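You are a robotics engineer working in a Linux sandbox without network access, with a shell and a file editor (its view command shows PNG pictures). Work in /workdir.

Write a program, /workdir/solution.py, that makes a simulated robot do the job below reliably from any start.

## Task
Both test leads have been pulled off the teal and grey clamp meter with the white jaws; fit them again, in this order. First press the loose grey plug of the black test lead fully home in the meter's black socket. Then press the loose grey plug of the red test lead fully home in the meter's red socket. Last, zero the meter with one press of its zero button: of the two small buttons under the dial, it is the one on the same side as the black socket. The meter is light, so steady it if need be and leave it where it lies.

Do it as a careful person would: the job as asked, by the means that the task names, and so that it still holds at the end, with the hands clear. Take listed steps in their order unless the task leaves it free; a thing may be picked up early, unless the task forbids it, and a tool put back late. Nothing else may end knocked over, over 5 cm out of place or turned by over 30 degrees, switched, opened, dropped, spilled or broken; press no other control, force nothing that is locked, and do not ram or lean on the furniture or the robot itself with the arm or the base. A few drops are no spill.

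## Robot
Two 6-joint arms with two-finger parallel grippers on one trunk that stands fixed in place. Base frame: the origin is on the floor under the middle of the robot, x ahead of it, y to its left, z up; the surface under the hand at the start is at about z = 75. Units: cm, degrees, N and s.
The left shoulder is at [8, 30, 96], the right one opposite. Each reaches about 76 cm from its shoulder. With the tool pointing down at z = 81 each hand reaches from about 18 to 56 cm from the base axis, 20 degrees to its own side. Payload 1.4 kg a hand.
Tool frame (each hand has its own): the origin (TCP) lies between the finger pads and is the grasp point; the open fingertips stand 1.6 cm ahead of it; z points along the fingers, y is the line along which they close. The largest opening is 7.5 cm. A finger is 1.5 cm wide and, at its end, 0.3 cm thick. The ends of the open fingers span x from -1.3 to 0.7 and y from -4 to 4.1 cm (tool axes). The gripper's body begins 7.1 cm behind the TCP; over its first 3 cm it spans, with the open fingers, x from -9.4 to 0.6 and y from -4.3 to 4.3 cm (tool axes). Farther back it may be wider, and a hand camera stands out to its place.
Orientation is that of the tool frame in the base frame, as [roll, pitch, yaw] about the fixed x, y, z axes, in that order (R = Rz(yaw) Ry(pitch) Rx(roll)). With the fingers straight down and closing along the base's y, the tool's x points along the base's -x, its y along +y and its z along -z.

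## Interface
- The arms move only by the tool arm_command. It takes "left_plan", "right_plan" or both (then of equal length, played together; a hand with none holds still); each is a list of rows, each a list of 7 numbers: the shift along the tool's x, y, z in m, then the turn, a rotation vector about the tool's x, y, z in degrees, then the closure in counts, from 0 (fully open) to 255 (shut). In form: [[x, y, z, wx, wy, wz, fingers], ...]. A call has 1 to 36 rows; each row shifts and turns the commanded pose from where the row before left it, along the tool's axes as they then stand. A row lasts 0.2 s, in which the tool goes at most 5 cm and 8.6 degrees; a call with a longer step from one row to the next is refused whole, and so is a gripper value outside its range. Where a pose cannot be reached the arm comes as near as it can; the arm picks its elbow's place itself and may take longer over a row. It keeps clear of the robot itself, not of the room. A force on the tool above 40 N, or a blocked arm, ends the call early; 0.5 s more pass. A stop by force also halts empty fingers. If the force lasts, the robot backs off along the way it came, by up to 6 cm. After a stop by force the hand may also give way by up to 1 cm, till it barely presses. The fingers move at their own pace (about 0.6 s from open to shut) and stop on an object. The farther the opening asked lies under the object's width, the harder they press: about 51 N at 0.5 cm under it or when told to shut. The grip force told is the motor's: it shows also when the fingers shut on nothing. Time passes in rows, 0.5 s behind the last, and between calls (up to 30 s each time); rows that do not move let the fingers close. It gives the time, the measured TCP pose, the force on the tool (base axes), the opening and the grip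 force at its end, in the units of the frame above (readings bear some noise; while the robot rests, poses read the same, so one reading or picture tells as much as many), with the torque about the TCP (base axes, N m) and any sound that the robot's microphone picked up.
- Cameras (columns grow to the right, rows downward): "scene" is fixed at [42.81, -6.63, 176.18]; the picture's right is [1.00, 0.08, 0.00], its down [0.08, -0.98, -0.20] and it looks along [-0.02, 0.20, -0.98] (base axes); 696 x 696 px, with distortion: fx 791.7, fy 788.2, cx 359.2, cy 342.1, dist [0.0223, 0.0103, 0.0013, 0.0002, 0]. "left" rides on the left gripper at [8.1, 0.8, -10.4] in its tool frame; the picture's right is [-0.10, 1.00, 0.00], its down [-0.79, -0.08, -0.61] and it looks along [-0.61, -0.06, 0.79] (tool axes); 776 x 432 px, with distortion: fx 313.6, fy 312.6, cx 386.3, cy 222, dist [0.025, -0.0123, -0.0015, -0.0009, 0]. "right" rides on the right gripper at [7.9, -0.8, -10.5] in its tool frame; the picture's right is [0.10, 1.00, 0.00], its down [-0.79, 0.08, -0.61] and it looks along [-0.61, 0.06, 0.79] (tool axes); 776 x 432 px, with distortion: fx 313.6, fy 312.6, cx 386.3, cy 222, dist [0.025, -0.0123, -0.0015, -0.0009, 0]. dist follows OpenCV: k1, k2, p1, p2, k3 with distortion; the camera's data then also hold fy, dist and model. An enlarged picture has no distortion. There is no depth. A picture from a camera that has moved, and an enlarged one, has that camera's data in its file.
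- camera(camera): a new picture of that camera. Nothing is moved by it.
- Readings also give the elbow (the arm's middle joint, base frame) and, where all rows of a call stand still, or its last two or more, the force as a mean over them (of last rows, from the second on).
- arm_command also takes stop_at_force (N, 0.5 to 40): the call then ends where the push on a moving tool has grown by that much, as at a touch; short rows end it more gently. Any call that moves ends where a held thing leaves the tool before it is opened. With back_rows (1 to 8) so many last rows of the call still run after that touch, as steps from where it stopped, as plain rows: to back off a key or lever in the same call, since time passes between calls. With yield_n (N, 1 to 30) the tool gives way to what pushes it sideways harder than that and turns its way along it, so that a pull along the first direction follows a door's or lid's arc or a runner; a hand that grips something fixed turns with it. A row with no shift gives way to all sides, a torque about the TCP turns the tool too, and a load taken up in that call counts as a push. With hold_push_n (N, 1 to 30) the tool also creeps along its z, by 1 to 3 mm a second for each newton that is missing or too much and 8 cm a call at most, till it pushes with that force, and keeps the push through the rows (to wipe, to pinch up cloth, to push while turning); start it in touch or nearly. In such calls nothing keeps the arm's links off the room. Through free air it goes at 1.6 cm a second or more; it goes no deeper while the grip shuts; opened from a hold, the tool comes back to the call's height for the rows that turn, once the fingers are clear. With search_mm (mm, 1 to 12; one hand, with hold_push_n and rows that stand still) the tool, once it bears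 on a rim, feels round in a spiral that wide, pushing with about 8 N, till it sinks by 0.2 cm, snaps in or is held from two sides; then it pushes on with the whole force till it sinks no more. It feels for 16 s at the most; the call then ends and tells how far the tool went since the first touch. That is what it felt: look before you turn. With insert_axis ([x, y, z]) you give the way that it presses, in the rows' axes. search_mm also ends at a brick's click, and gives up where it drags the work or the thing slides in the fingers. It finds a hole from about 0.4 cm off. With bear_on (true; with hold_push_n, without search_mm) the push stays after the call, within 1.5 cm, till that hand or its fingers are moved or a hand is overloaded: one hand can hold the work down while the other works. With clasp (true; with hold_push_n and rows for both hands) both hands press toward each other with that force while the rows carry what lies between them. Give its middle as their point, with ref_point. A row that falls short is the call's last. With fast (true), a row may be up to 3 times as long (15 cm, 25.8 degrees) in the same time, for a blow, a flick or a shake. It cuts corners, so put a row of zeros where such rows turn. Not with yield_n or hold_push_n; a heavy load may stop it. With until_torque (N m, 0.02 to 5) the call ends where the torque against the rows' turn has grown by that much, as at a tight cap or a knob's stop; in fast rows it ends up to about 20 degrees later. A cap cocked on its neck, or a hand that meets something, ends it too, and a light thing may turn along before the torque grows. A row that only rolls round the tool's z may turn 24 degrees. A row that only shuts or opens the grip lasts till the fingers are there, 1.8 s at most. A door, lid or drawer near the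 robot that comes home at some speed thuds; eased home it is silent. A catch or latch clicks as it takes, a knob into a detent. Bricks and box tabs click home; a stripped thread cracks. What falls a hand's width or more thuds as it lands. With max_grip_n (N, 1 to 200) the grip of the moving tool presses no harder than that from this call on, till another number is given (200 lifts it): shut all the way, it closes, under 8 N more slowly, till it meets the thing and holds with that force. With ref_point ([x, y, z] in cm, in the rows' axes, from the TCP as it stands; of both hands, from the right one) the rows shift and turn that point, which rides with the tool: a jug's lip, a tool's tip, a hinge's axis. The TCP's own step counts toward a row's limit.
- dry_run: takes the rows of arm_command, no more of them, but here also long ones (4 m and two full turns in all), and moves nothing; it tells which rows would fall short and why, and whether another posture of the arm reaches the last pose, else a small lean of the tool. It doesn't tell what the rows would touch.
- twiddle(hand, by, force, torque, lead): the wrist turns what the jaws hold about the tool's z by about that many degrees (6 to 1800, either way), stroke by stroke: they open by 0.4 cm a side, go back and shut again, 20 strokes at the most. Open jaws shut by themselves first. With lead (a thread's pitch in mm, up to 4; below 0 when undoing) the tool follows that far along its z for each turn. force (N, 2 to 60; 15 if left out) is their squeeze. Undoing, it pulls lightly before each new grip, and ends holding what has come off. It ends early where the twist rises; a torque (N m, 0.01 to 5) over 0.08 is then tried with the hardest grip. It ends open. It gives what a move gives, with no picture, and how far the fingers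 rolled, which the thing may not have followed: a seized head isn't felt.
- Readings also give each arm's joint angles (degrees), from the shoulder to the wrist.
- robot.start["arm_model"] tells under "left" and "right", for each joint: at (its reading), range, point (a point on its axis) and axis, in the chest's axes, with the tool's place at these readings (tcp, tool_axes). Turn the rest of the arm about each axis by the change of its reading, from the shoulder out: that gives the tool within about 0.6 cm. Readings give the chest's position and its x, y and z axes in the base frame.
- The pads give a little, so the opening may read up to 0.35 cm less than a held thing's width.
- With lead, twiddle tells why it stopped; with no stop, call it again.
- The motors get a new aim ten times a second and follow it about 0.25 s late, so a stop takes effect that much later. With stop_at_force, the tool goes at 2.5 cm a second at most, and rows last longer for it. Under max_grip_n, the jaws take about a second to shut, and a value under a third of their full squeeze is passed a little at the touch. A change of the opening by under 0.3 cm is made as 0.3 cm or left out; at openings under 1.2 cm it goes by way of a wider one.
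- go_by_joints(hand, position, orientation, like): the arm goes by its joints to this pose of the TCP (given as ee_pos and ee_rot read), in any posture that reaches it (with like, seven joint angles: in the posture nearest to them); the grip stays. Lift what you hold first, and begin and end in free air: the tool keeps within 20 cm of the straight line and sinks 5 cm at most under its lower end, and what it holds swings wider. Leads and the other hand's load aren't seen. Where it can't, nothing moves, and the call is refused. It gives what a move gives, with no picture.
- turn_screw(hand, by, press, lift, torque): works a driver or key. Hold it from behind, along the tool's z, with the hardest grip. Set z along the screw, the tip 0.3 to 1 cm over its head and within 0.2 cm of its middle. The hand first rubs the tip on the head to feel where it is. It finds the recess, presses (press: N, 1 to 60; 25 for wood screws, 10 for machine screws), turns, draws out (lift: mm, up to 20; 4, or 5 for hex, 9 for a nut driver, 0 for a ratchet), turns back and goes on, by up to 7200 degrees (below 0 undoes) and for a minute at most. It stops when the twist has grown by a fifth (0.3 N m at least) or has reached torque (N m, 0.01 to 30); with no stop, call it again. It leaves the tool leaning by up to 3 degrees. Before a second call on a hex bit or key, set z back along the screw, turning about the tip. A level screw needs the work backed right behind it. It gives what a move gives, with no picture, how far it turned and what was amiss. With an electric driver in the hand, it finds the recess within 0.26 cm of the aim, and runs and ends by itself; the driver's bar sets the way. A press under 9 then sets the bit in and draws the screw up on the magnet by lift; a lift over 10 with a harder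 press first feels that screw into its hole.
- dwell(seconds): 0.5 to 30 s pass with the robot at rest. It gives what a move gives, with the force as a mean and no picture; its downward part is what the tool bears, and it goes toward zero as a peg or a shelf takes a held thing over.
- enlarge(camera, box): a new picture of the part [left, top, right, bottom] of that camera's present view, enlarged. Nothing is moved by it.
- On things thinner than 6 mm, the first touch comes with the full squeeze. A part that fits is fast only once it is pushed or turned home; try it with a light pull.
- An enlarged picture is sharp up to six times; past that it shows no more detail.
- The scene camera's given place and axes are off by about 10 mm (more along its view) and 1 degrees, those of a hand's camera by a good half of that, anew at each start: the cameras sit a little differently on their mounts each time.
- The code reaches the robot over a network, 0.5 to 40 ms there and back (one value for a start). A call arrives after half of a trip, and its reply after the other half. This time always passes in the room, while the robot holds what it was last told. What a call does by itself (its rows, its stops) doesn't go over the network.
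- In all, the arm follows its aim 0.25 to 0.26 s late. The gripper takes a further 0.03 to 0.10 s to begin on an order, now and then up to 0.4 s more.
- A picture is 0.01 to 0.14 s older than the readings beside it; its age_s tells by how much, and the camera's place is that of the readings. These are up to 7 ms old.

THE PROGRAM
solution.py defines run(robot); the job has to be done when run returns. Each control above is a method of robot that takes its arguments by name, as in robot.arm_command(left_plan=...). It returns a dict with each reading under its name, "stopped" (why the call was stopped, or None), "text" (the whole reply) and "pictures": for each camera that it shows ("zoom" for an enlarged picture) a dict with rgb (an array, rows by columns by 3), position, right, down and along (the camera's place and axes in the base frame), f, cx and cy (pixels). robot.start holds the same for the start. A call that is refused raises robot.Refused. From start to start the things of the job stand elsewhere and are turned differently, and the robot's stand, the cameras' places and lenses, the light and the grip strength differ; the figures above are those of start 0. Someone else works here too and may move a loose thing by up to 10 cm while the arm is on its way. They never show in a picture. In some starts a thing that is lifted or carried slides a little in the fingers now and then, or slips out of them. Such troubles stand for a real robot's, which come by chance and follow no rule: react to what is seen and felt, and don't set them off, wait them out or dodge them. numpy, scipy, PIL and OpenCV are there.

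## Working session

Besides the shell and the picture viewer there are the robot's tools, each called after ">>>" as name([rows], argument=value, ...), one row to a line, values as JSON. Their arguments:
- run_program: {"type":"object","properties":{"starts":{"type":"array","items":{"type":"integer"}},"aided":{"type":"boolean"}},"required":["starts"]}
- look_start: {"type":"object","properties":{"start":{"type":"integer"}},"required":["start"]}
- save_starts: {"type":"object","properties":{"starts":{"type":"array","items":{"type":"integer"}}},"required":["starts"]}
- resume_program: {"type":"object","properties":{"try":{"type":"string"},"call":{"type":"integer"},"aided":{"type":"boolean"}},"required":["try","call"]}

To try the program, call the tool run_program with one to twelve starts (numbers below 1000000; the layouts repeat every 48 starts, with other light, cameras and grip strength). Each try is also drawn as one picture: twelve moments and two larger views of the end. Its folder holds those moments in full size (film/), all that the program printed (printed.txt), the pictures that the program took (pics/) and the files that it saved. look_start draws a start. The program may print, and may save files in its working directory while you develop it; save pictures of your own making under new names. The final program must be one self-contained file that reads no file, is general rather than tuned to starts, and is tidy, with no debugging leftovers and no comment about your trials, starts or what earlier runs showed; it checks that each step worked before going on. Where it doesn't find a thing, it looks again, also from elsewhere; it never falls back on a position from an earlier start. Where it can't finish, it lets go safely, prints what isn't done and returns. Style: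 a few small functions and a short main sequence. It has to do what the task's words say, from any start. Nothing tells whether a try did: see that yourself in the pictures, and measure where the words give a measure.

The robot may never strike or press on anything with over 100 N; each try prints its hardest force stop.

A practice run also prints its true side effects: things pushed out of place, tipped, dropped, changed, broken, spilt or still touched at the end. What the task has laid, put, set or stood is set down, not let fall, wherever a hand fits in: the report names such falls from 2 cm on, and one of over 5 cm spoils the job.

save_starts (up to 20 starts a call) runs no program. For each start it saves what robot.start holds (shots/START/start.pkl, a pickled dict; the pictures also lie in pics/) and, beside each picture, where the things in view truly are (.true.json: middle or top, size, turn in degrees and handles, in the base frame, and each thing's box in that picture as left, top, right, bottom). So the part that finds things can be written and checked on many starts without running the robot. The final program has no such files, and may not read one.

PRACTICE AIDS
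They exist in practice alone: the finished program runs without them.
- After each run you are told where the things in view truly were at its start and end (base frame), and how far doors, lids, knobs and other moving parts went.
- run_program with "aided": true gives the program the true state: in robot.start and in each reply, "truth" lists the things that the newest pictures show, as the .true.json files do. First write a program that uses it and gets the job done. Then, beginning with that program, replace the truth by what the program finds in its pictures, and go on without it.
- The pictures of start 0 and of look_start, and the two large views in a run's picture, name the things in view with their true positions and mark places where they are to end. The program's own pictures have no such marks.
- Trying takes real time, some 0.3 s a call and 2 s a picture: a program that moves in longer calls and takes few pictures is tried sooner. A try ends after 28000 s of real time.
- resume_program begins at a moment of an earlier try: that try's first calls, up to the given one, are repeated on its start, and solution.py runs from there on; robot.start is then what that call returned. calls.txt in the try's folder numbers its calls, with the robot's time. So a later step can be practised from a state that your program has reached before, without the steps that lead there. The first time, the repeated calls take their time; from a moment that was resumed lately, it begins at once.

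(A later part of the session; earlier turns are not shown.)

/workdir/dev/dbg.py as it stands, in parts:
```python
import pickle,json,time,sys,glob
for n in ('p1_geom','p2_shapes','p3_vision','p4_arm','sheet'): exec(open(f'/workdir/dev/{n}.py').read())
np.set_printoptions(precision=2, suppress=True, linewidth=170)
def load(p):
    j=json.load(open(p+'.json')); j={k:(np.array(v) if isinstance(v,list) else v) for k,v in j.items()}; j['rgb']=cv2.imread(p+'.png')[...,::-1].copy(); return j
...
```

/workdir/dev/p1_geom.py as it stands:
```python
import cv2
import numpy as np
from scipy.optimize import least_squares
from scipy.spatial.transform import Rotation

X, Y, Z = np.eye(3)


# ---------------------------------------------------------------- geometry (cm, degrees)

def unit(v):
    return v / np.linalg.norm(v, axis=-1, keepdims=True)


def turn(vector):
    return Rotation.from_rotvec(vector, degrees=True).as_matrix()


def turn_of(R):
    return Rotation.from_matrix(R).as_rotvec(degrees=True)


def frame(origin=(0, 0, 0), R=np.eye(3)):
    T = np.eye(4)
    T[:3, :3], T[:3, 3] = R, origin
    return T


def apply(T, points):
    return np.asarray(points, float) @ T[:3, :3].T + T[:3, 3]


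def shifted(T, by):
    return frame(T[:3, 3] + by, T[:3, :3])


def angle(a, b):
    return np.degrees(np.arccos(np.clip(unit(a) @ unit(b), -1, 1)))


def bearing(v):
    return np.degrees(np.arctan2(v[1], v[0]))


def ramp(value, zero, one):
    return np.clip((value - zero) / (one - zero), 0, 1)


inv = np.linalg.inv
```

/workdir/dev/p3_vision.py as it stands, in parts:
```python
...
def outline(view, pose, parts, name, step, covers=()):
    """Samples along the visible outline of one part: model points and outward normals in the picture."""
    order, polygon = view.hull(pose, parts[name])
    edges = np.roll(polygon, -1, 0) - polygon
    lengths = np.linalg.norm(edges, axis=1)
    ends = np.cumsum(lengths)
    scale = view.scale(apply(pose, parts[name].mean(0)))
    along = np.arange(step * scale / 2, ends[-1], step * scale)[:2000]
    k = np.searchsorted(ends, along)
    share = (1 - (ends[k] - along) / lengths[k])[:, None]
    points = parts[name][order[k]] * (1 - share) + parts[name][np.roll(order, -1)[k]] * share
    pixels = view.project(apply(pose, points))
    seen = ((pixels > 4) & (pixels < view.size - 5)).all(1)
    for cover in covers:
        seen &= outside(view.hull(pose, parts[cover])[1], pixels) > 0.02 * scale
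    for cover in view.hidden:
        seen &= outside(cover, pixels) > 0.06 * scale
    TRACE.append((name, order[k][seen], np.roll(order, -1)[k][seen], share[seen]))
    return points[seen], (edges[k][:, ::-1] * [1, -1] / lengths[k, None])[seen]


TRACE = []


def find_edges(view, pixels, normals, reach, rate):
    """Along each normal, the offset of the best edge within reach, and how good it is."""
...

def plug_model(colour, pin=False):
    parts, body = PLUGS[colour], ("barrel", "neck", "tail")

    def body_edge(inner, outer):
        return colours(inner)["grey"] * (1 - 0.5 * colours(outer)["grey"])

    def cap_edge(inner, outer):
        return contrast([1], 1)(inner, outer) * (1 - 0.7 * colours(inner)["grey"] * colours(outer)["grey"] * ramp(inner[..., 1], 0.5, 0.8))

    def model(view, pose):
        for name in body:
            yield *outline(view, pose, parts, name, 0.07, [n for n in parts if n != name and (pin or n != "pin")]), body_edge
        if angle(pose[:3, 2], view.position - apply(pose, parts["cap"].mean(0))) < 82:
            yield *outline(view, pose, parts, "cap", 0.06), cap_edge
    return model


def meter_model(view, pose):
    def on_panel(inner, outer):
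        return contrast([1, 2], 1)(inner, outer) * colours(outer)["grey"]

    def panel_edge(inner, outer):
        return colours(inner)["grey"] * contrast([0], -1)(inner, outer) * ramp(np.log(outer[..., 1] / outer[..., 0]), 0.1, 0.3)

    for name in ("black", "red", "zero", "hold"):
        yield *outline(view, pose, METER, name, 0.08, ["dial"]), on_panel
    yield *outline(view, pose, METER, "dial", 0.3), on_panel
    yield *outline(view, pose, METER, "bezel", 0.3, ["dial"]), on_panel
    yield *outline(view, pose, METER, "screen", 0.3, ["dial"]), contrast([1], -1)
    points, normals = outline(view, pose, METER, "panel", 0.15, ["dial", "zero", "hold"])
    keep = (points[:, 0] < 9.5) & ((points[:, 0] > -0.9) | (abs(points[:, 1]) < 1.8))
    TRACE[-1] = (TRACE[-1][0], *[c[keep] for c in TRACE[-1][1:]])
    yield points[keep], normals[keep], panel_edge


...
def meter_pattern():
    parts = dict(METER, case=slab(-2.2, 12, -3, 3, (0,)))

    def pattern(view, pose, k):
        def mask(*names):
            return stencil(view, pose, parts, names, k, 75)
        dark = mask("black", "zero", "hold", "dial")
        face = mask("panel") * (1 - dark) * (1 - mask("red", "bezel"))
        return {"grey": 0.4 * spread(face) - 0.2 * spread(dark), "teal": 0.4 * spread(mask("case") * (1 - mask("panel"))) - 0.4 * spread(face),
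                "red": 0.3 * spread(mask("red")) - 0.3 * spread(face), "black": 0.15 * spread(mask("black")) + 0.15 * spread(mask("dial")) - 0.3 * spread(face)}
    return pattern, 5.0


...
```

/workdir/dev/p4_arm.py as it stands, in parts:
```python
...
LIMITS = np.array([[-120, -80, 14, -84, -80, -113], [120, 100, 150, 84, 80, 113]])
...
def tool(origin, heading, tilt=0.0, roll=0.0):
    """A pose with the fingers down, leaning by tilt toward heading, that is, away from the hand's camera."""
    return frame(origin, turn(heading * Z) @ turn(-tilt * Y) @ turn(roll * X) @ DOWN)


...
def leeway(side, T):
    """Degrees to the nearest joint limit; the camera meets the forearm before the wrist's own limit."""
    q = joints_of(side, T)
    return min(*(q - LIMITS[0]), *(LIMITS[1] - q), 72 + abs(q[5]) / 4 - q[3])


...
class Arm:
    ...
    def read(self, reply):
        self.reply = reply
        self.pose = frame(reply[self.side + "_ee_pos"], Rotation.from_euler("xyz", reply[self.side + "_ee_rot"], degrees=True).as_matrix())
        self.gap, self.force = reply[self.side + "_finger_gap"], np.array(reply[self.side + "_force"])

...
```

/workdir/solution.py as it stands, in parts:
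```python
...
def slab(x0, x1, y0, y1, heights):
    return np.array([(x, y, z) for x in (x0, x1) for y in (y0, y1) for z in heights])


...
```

View /workdir/viz/a.png

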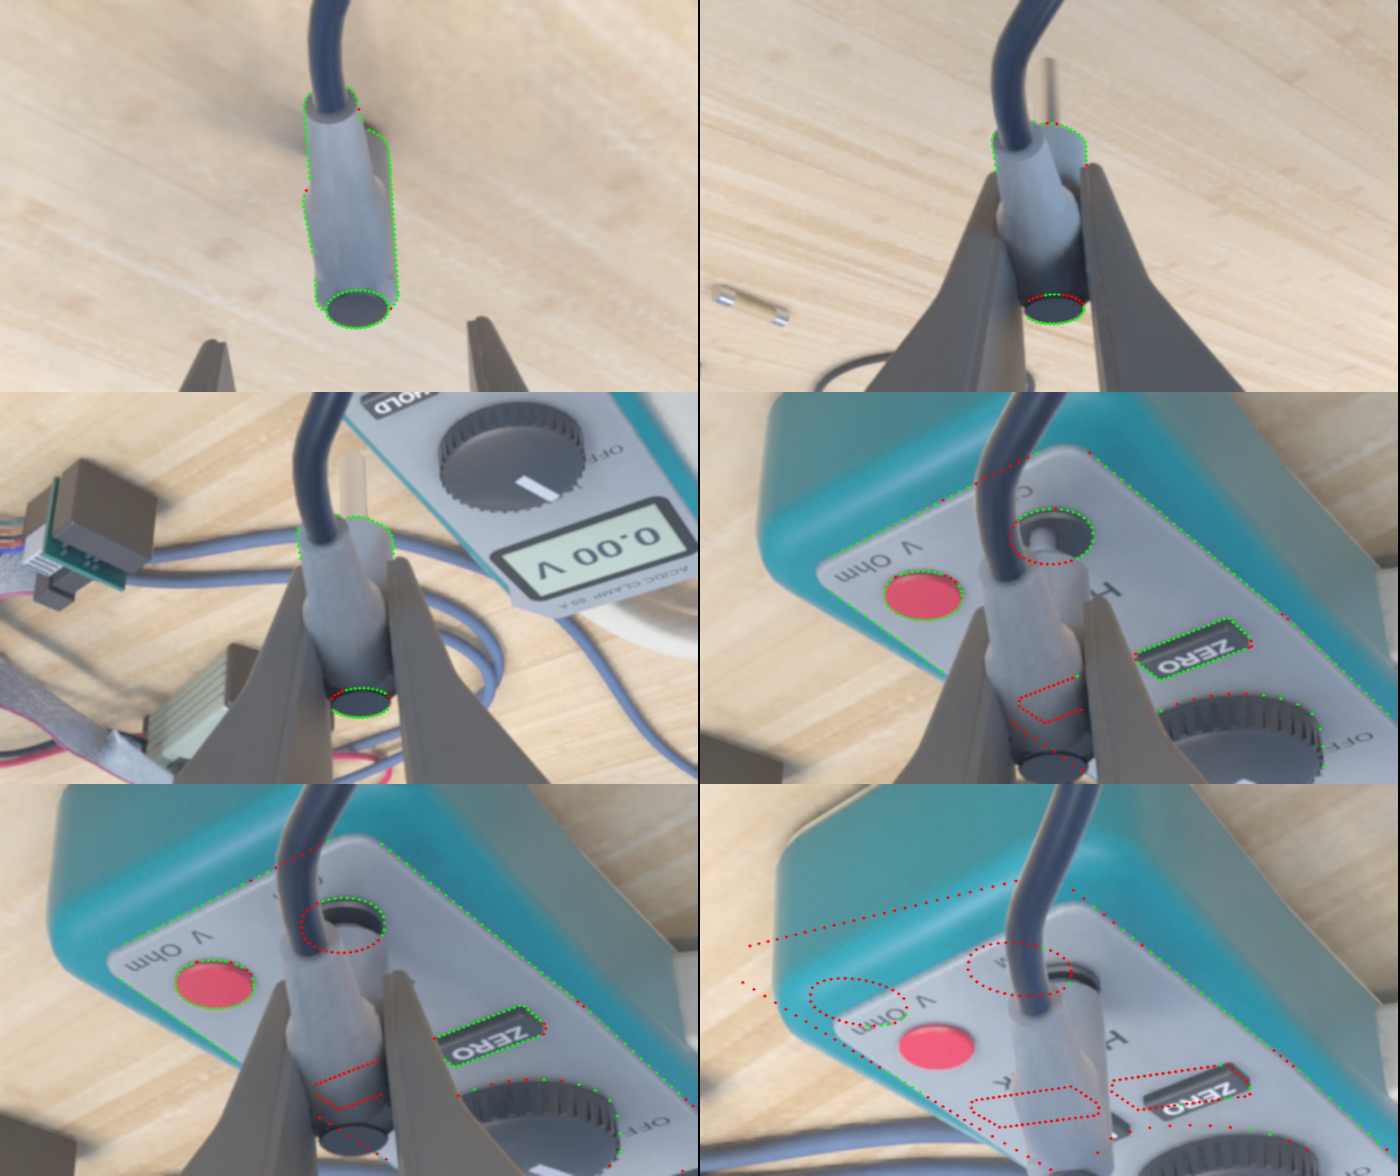

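```bash
cd /workdir && cp dev/p2_shapes.py dev/old_p2_shapes.py && cat > dev/p2_shapes.py <<'E'


# ---------------------------------------------------------------- shapes, as sets of convex parts

def rings(profile, axis=Z, origin=(0, 0, 0)):
    """A turned part from (place along the axis, radius) pairs."""
    a = np.linspace(0, 2 * np.pi, 32, endpoint=False)[:, None]
    circle = np.cos(a) * Y + np.sin(a) * np.cross(axis, Y)
    return np.vstack([origin + s * axis + r * circle for s, r in profile])


def block(xs, ys, zs):
    return np.array(list(product(xs, ys, zs)), float)


def plug_parts(height, tail_height, neck, length):
    """Origin under the barrel, z up the barrel, x along the tail."""
    up = tail_height * Z
    return {"barrel": rings([(0, 0.35), (0.2, 0.55), (height - 0.229, 0.55), (height - 0.023, 0.416)]),
            "cap": rings([(height - 0.023, 0.416), (height, 0.416)]),
            "neck": rings([(0, 0.513), (neck, 0.513), (neck + 0.218, 0.394)], X, up),
            "tail": rings([(neck + 0.218, 0.394), (length, 0.295)], X, up),
            "lead": rings([(length, 0.18), (length + 0.7, 0.18)], X, up)}


def finger_parts(gap):
    """Both fingers in the tool frame: the slim end of each, and its thick root."""
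    def section(side, z, front, thickness):
        pad, rear = gap / 2 + 0.015 * (1.45 - z), -0.57 - 0.79 * (1.45 - z)
        return [(front, side * pad, z), (front, side * (pad + thickness), z), (rear, side * pad, z), (rear, side * (pad + 0.3), z)]

    parts = {}
    for side in (-1, 1):
        kink = section(side, -1.264, 0.705, 0.726)
        parts["end", side] = np.array(section(side, 1.45, 0.69, 0.288) + kink)
        parts["root", side] = np.array(kink + section(side, -3.15, 0.79, 1.392))
    return parts


TABLE = 75.0
PLUG_SIZES = {"black": (2.903, 2.38, 1.613, 3.24), "red": (1.591, 1.061, 2.066, 4.105)}
PLUGS = {colour: plug_parts(*sizes) for colour, sizes in PLUG_SIZES.items()}

# The meter's origin is on its face between the sockets, with x toward the jaws and z out of the face.
SOCKETS = {"black": 0.99 * Y, "red": -1.21 * Y}
SEATED = 0.2
ZERO = np.array([3.5, 1.1, 0.146])
METER = {**{colour: rings([(0, 0.54), (0.08, 0.54)], Z, place) for colour, place in SOCKETS.items()},
         "zero": block((3.15, 3.85), (0.305, 1.895), (0, 0.146)),
         "hold": block((3.15, 3.85), (-1.895, -0.305), (0, 0.146)),
         "dial": rings([(0, 1.627), (0.55, 1.627)], Z, 6.5 * X),
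         "bezel": block((9.96, 13.05), (-2.4, 2.4), (0, 0.05)),
         "screen": block((10.3, 12.705), (-2.056, 2.056), (0.05,)),
         "panel": np.vstack([block((x,), (-y, y), (-0.155, 0)) for x, y in ((-1.26, 2.16), (4.09, 2.487), (13.5, 2.62))])}
E
sed -i 's/^import cv2/from itertools import product\n\nimport cv2/' dev/p1_geom.py
python3 - <<'E'
s=open('/workdir/dev/p3_vision.py').read()
s=s.replace("    TRACE.append((name, order[k][seen], np.roll(order, -1)[k][seen], share[seen]))\n","").replace("TRACE = []\n\n\n","")
s=s.replace("    TRACE[-1] = (TRACE[-1][0], *[c[keep] for c in TRACE[-1][1:]])\n    yield points[keep], normals[keep], panel_edge","    yield points[keep], normals[keep], panel_edge")
s=s.replace("            TRACE[-1] = (TRACE[-1][0], *[c[keep] for c in TRACE[-1][1:]])\n","")
s=s.replace("def plug_model(colour, pin=False):","def plug_model(colour):").replace(' and (pin or n != "pin")','').replace("slab(-2.2, 12, -3, 3, (0,))","block((-2.2, 12), (-3, 3), (0,))")
open('/workdir/dev/p3_vision.py','w').write(s)
E
cat > dev/p5_plan.py <<'E'


# ---------------------------------------------------------------- choosing grasps

HOVER = 6.0
HOPELESS = 100.0
TIP = np.array([0.69, 0, 1.45])
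BENCH = [(np.eye(4), (-100, -200, 0), (200, 200, TABLE), 0)]


def meter_solids(meter):
    """Solids are boxes with rounded edges: pose, lowest corner, highest corner, radius."""
    return [(meter, (-1.8, -2.5, -3), (21, 2.5, -0.5), 0.5), (meter, (8.5, 0, -3), (15, 5, -0.5), 0), (meter, (5, -1.5, 0), (8, 1.5, 0.6), 0)]


def plug_solids(colour, plug):
    height, tail_height, _, length = PLUG_SIZES[colour]
    return [(plug, (0, 0, 0.3), (0, 0, height - 0.4), 0.55), (plug, (0, 0, tail_height), (length + 2, 0, tail_height), 0.45)]


def clearance(points, solids):
    gaps = [np.inf]
    for pose, low, high, radius in solids:
        local = apply(inv(pose), points)
        beyond = np.maximum(low - local, local - high)
        gaps.append((np.linalg.norm(np.maximum(beyond, 0), axis=1) + np.minimum(beyond.max(1), 0)).min() - radius)
    return min(gaps)


def finger_points(gap):
    parts = finger_parts(gap)
    ends = [np.linspace(part[:4], part[4:], 5).reshape(-1, 2, 2, 3) for part in parts.values()]
    return np.vstack([np.linspace(end[:, 0], end[:, 1], 4).reshape(-1, 3) for end in ends])


BULK = np.vstack([block(np.linspace(-9.4, 0.6, 5), np.linspace(-4.3, 4.3, 5), (-7.1, -10.1)), block((6.6, 8, 9.4), (-2.2, 0, 2.2), (-12, -9.2))])


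def shortfall(have, want):
    """A cost that grows from 0, at what is wanted, to hopeless where nothing is left."""
    return HOPELESS * (have <= 0) + 10 * max(0, 1 - have / want) ** 2


def awkwardness(side, pose, fingers, solids, room=0.5):
    """How near a tool pose, and the way down to it, bring the arm to its limits and the hand to other things."""
    free = min(leeway(side, pose), leeway(side, shifted(pose, HOVER * Z)) + 3)
    if free < -10:
        return 3 * HOPELESS
    return (shortfall(free, 14) + shortfall(clearance(apply(pose, fingers), solids), room)
            + shortfall(clearance(apply(pose, BULK), solids), 1.5))


def barrel_grasp(colour, flip, tilt):
    """The tool in the plug's frame, with its pads on both sides of the barrel."""
    lowest, middle = {"black": 0.9, "red": 0.38}[colour], np.array([0.25, 0, 1.45])
    pose = tool((0, 0, 0), 180 * flip, tilt)
    return shifted(pose, (lowest + 0.44 * np.sin(np.radians(tilt))) * Z - pose[:3, :3] @ middle)


def righting(colour, plug, degrees):
    """The roll by which the closing pads may set a leaning plug straighter, in the plug's frame."""
    pivot = 0.6 * PLUG_SIZES[colour][0] * Z
    return frame(pivot, turn(-np.sign(plug[2, 1]) * degrees * X)) @ frame(-pivot)


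def choose_seat(side, colour, held, meter, seated):
    """The cost and the pose, in the meter's frame, of the best way to turn a held plug over its socket."""
    _, tail_height, _, length = PLUG_SIZES[colour]
    tail = block(np.linspace(1, length + 3, 8), (0,), (tail_height,))
    others = [solid for name, seat in seated.items() for solid in plug_solids(name, meter @ seat)]
    needed_later = [(meter, place, place + 5 * Z, 0) for place in [ZERO] + [SOCKETS["red"]] * (colour == "black")]
    fingers, options = finger_points(1.7), []
    for yaw in range(0, 360, 6):
        seat = frame(SOCKETS[colour] + SEATED * Z, turn(yaw * Z))
        pose, trail = meter @ seat @ inv(held), apply(meter @ seat, tail)
        cost = awkwardness(side, pose, fingers, BENCH + meter_solids(meter), 0.3)
        if cost < HOPELESS:
            cost += shortfall(clearance(apply(pose, fingers), others), 0.8) + shortfall(clearance(trail, others) - 0.5, 1.0)
            cost += shortfall(clearance(trail, needed_later) + 0.1, 2.6) + 0.7 * seat[0, 0] + 0.7 * (meter @ seat)[0, 0] + 1.4
        options.append((cost, seat))
    return min(options, key=lambda option: option[0])


def choose_grasp(sides, colour, plug, meter, seated, solids):
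    """Cost, side, righting roll and grasp of the best way to take a plug such that it can then be seated."""
    options = []
    for side, flip, tilt in product(sides, (0, 1), range(5, 46, 5)):
        grasp = barrel_grasp(colour, flip, tilt)
        picks = [(awkwardness(side, plug @ righting(colour, plug, roll) @ grasp, finger_points(2.6 + roll / 40), solids, 0.35) + roll / 6, roll)
                 for roll in (0, 10, 20, 28)]
        cost, roll = min(picks)
        if cost < HOPELESS:
            cost += choose_seat(side, colour, inv(grasp), meter, seated)[0] + ((tilt - 15) / 20) ** 2
        options.append((cost, side, roll, grasp))
    return min(options, key=lambda option: option[0])


def choose_press(sides, meter, seated):
    """Cost, side and tool pose, in the meter's frame, of the best way to put the shut fingertips on the zero button."""
    solids = BENCH + meter_solids(meter)[1:] + [solid for name, seat in seated.items() for solid in plug_solids(name, meter @ seat)]
    fingers, options = finger_points(0), []
    for side, heading, tilt in product(sides, range(0, 360, 10), range(15, 51, 5)):
        pose = tool(ZERO, heading, tilt) @ frame(-TIP)
        options.append((awkwardness(side, meter @ pose, fingers, solids, 1.3) + ((tilt - 20) / 20) ** 2, side, pose))
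    return min(options, key=lambda option: option[0])
E
python3 - <<'E'
s=open('/workdir/dev/p4_arm.py').read()
s=s.replace("    return min(*(q - LIMITS[0]), *(LIMITS[1] - q), 72 + abs(q[5]) / 4 - q[3])","    return min(*(q - LIMITS[0]) * [1, 1, 0.45, 1, 1, 1], *(LIMITS[1] - q), 72 + abs(q[5]) / 4 - q[3])")
open('/workdir/dev/p4_arm.py','w').write(s)
E
sed -i "s/'p4_arm','sheet'/'p4_arm','p5_plan','sheet'/" dev/dbg.py
cat > dev/t12.py <<'E'
exec(open('/workdir/dev/dbg.py').read())
def truth(s):
    o={x['name']:x for x in json.load(open(f'shots/{s}/pics/000_scene.true.json'))['things']}
    m=o['clamp meter']; M=frame(o['meter zero button']['centre'],turn((m['yaw']+90)*Z))@frame([-3.5,-1.1,-0.1])
    b,r=o['black meter plug'],o['red meter plug']
    B=frame(np.array(b['centre'])-turn(b['yaw']*Z)@[1.27,.52,1.45],turn((b['yaw']+24)*Z)); B[2,3]=75
    R=frame(np.array(r['centre'])-turn(r['yaw']*Z)@[1.6,-.85,.8],turn((r['yaw']-30)*Z)); R[2,3]=75
    return M,{'black':B,'red':R},{'black':b['tilt'],'red':r['tilt']}
if __name__=='__main__' and len(sys.argv)>1:
  for s in range(int(sys.argv[1]),48,2):
    M,P,T=truth(s); seated={}; line=f'{s:2d} M{bearing(M[:3,0]):5.0f}'; t0=time.time()
    for c in P:
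        sol=BENCH+meter_solids(M)+(plug_solids('red',P['red']) if c=='black' else plug_solids('black',M@seated['black']))
        cost,side,roll,g=choose_grasp(('left','right'),c,P[c],M,seated,sol)
        c2,seat=choose_seat(side,c,inv(g),M,seated); 
        lw=leeway(side,M@seat@g); seated[c]=seat
        line+=f' | {c[0]} {cost:5.1f} ({c2:4.1f}) {side[0]} f{int(g[0,0]>0)} t{angle(g[:3,2],-Z):2.0f} yaw{bearing(seat[:3,0]):5.0f} lee{leeway(side,P[c]@g):3.0f},{lw:3.0f}'
    cost,side,p=choose_press(('left','right'),M,seated)
    print(line,f'| z {cost:4.1f} {side[0]} t{angle(p[:3,2],-Z):2.0f} {time.time()-t0:.0f}s',flush=True)
E
(python3 dev/t12.py 0 > /tmp/a.txt & python3 dev/t12.py 1 > /tmp/b.txt; wait); sort -n /tmp/a.txt /tmp/b.txt
```

```text
 0 M   -3 | b   2.9 ( 1.9) r f0 t35 yaw   72 lee 23, 15 | r   3.3 ( 2.3) l f1 t35 yaw  180 lee 16, 16 | z  2.0 r t40 2s
 1 M  107 | b   0.8 ( 0.8) l f1 t20 yaw   90 lee 36, 14 | r   5.6 ( 4.2) l f1 t30 yaw    0 lee 10, 18 | z  0.1 l t25 2s
 2 M  -30 | b   0.2 ( 0.1) l f1 t15 yaw  180 lee 13, 15 | r   1.6 ( 1.0) r f1 t30 yaw  -96 lee 22, 28 | z  0.3 r t25 2s
 3 M  -12 | b   0.6 ( 0.3) l f1 t25 yaw  162 lee 26, 13 | r   5.6 ( 5.1) l f0 t30 yaw    0 lee 37, 15 | z  1.5 r t30 2s
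 4 M   -6 | b   0.0 ( 0.0) l f1 t15 yaw  180 lee 34, 16 | r   2.1 ( 2.1) l f0 t15 yaw  -84 lee 33, 12 | z  0.5 r t30 2s
 5 M   25 | b   2.4 ( 0.2) l f1 t45 yaw  144 lee 39, 13 | r   3.6 ( 2.0) r f1 t40 yaw -168 lee 41, 16 | z  2.7 l t50 1s
 6 M  -15 | b   2.3 ( 2.2) l f0 t20 yaw   60 lee 15, 15 | r   1.5 ( 1.4) r f1 t20 yaw  -90 lee 37, 16 | z  0.5 r t30 1s
 7 M  -82 | b   0.9 ( 0.6) l f1 t25 yaw -168 lee 14, 15 | r   1.5 ( 1.0) l f1 t30 yaw  -78 lee 29, 18 | z  0.3 r t25 2s
 8 M  -24 | b   0.6 ( 0.6) r f0 t15 yaw  138 lee 35, 15 | r   1.4 ( 1.3) r f1 t20 yaw  -90 lee 37, 25 | z  0.2 r t20 1s
 9 M   13 | b   1.3 ( 0.2) r f1 t35 yaw -174 lee 13, 13 | r   3.5 ( 1.3) r f1 t45 yaw -126 lee 24, 12 | z  4.9 r t50 2s
10 M  180 | b   5.0 ( 2.8) l f1 t45 yaw  -30 lee 25, 10 | r   8.4 ( 6.2) l f1 t45 yaw  -42 lee 37, 12 | z  2.9 l t40 2s
11 M    4 | b   5.2 ( 1.6) r f0 t45 yaw   78 lee  9, 14 | r   2.0 ( 1.0) r f1 t35 yaw -114 lee 25, 15 | z  2.4 r t45 2s
12 M   80 | b   0.6 ( 0.3) r f1 t25 yaw  138 lee 14, 23 | r   3.2 ( 2.9) r f1 t25 yaw -174 lee 37, 14 | z  0.1 l t25 2s
13 M   89 | b   0.8 ( 0.7) l f0 t20 yaw  180 lee 39, 15 | r   2.9 ( 2.8) l f0 t20 yaw  -84 lee 34, 16 | z  0.1 l t25 2s
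14 M -173 | b   1.4 ( 1.4) r f0 t15 yaw  174 lee 14, 28 | r   1.3 ( 1.3) r f0 t15 yaw  -90 lee 21, 25 | z  0.1 l t25 2s
15 M   -1 | b   1.6 ( 0.0) r f1 t40 yaw  180 lee 17, 14 | r   7.3 ( 6.3) r f0 t35 yaw    6 lee 15, 13 | z  8.7 r t45 2s
16 M -178 | b   1.5 ( 1.4) l f0 t20 yaw  162 lee 15, 15 | r   4.1 ( 1.4) l f1 t40 yaw  -90 lee  9, 18 | z  0.1 l t25 1s
17 M  -18 | b   1.2 ( 1.1) r f0 t20 yaw  114 lee 34, 14 | r   2.6 ( 2.4) r f0 t 5 yaw  -60 lee 32, 11 | z  0.3 r t25 2s
18 M  168 | b   1.4 ( 1.3) l f1 t20 yaw   48 lee 42, 15 | r   2.8 ( 1.5) l f1 t35 yaw  -72 lee 12, 17 | z  0.2 l t20 2s
19 M   -1 | b   0.1 ( 0.0) l f1 t20 yaw  174 lee 20, 15 | r   5.8 ( 5.5) r f0 t25 yaw    6 lee 41, 18 | z  3.6 l t35 2s
20 M  -20 | b   3.6 ( 2.0) r f0 t40 yaw   72 lee 34, 14 | r   6.7 ( 5.2) r f0 t40 yaw    0 lee 20, 14 | z  5.2 r t40 2s
21 M   89 | b   0.5 ( 0.4) l f1 t20 yaw  120 lee 25, 15 | r   3.1 ( 2.8) l f0 t25 yaw  -90 lee 13, 19 | z  0.1 l t25 2s
22 M   69 | b   0.2 ( 0.2) l f1 t15 yaw  144 lee 21, 31 | r   2.2 ( 2.1) r f0 t20 yaw  -90 lee 32, 16 | z  0.1 l t25 1s
23 M  166 | b   1.2 ( 1.2) l f0 t15 yaw   96 lee 15, 16 | r   1.8 ( 1.6) l f1 t25 yaw  -90 lee 16, 18 | z  0.1 l t25 2s
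24 M   97 | b   0.5 ( 0.5) l f1 t15 yaw  132 lee 22, 25 | r   4.0 ( 2.9) l f0 t35 yaw  168 lee 13, 24 | z  0.1 l t25 2s
25 M    0 | b   4.5 ( 0.0) l f1 t35 yaw  174 lee 10, 28 | r   2.2 ( 2.0) r f0 t 5 yaw  -66 lee 36, 18 | z  0.2 r t20 1s
26 M   94 | b   0.4 ( 0.4) l f1 t15 yaw  132 lee 36, 24 | r   2.0 ( 1.9) l f0 t10 yaw -108 lee 15, 19 | z  0.1 l t25 2s
27 M  151 | b   1.0 ( 1.0) l f1 t15 yaw  102 lee 30, 19 | r   2.8 ( 1.8) l f1 t35 yaw  -66 lee 34, 20 | z  0.1 l t25 2s
28 M -178 | b   1.4 ( 1.4) r f1 t15 yaw   48 lee 30, 23 | r   1.4 ( 1.4) r f0 t15 yaw  -90 lee 32, 19 | z  0.2 l t20 2s
29 M    8 | b   4.3 ( 2.8) r f0 t40 yaw   42 lee 16, 12 | r   3.4 ( 1.1) r f1 t45 yaw -126 lee 38, 12 | z  5.4 r t50 2s
30 M  171 | b   2.4 ( 1.8) l f1 t30 yaw   36 lee 33, 14 | r   3.9 ( 3.6) l f0 t25 yaw  174 lee 35, 16 | z  1.3 l t20 2s
31 M   91 | b   0.4 ( 0.4) l f1 t15 yaw  132 lee 41, 29 | r   1.9 ( 1.9) l f0 t10 yaw -108 lee 28, 24 | z  0.1 l t25 2s
32 M    8 | b   0.7 ( 0.1) l f1 t30 yaw  156 lee 38, 15 | r   1.7 ( 1.7) r f1 t20 yaw  -90 lee 41, 27 | z  0.2 r t20 2s
33 M   90 | b   0.6 ( 0.6) l f1 t20 yaw  108 lee 30, 14 | r   4.0 ( 3.0) r f1 t35 yaw  180 lee 35, 14 | z  0.1 l t25 1s
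34 M   -5 | b   2.3 ( 0.0) l f1 t45 yaw  174 lee 19, 15 | r   2.9 ( 0.7) r f1 t45 yaw -120 lee 24, 13 | z  4.5 r t50 2s
35 M    5 | b   0.1 ( 0.1) l f1 t20 yaw  162 lee 23, 14 | r   1.7 ( 1.5) r f1 t25 yaw  -90 lee 19, 22 | z  0.3 r t25 2s
36 M   91 | b   1.9 ( 0.9) l f0 t35 yaw -174 lee 27, 14 | r   6.5 ( 5.0) l f1 t40 yaw    6 lee 39, 13 | z  0.8 l t30 2s
37 M   -4 | b   0.1 ( 0.0) l f1 t20 yaw  180 lee 35, 16 | r   2.2 ( 1.9) r f0 t 5 yaw  -66 lee 36, 15 | z  0.2 r t20 2s
38 M -173 | b   1.5 ( 1.5) r f1 t15 yaw   48 lee 14, 16 | r   1.9 ( 1.3) l f1 t30 yaw  -90 lee 23, 15 | z  0.2 r t20 2s
39 M  128 | b   1.2 ( 0.9) l f0 t25 yaw  156 lee 36, 15 | r   3.6 ( 3.3) l f0 t25 yaw  174 lee 22, 16 | z  0.1 l t25 2s
40 M   25 | b   2.5 ( 2.0) r f0 t30 yaw   54 lee 22, 15 | r   5.6 ( 5.0) r f0 t30 yaw    0 lee 33, 22 | z  3.6 r t35 2s
41 M  178 | b   1.9 ( 1.4) r f1 t30 yaw   48 lee 16, 15 | r   3.4 ( 1.9) l f1 t40 yaw  -60 lee 31, 12 | z  0.3 r t25 2s
42 M   91 | b   0.6 ( 0.5) r f1 t20 yaw  126 lee 17, 14 | r   3.2 ( 2.9) r f0 t25 yaw  -90 lee 34, 13 | z  0.5 r t30 2s
43 M   12 | b   1.2 ( 0.2) l f1 t35 yaw  144 lee 27, 14 | r   1.6 ( 1.6) r f0 t15 yaw  -90 lee 40, 13 | z  0.2 r t20 2s
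44 M   88 | b   3.1 ( 0.4) r f1 t25 yaw  138 lee  8, 15 | r   5.4 ( 3.2) r f1 t45 yaw  174 lee 42, 13 | z  0.5 r t30 1s
45 M   93 | b   3.2 ( 3.0) r f0 t25 yaw  -30 lee 36, 14 | r   7.1 ( 5.5) r f1 t40 yaw  168 lee 28, 13 | z  2.8 r t40 2s
46 M   98 | b   1.1 ( 0.9) l f1 t25 yaw   78 lee 26, 14 | r   4.5 ( 4.0) l f0 t30 yaw  -90 lee 37, 13 | z  0.3 l t25 2s
47 M    3 | b   0.7 ( 0.1) r f1 t30 yaw -174 lee 39, 14 | r   2.6 ( 1.1) r f1 t40 yaw -108 lee 41, 14 | z  2.4 r t45 2s
```

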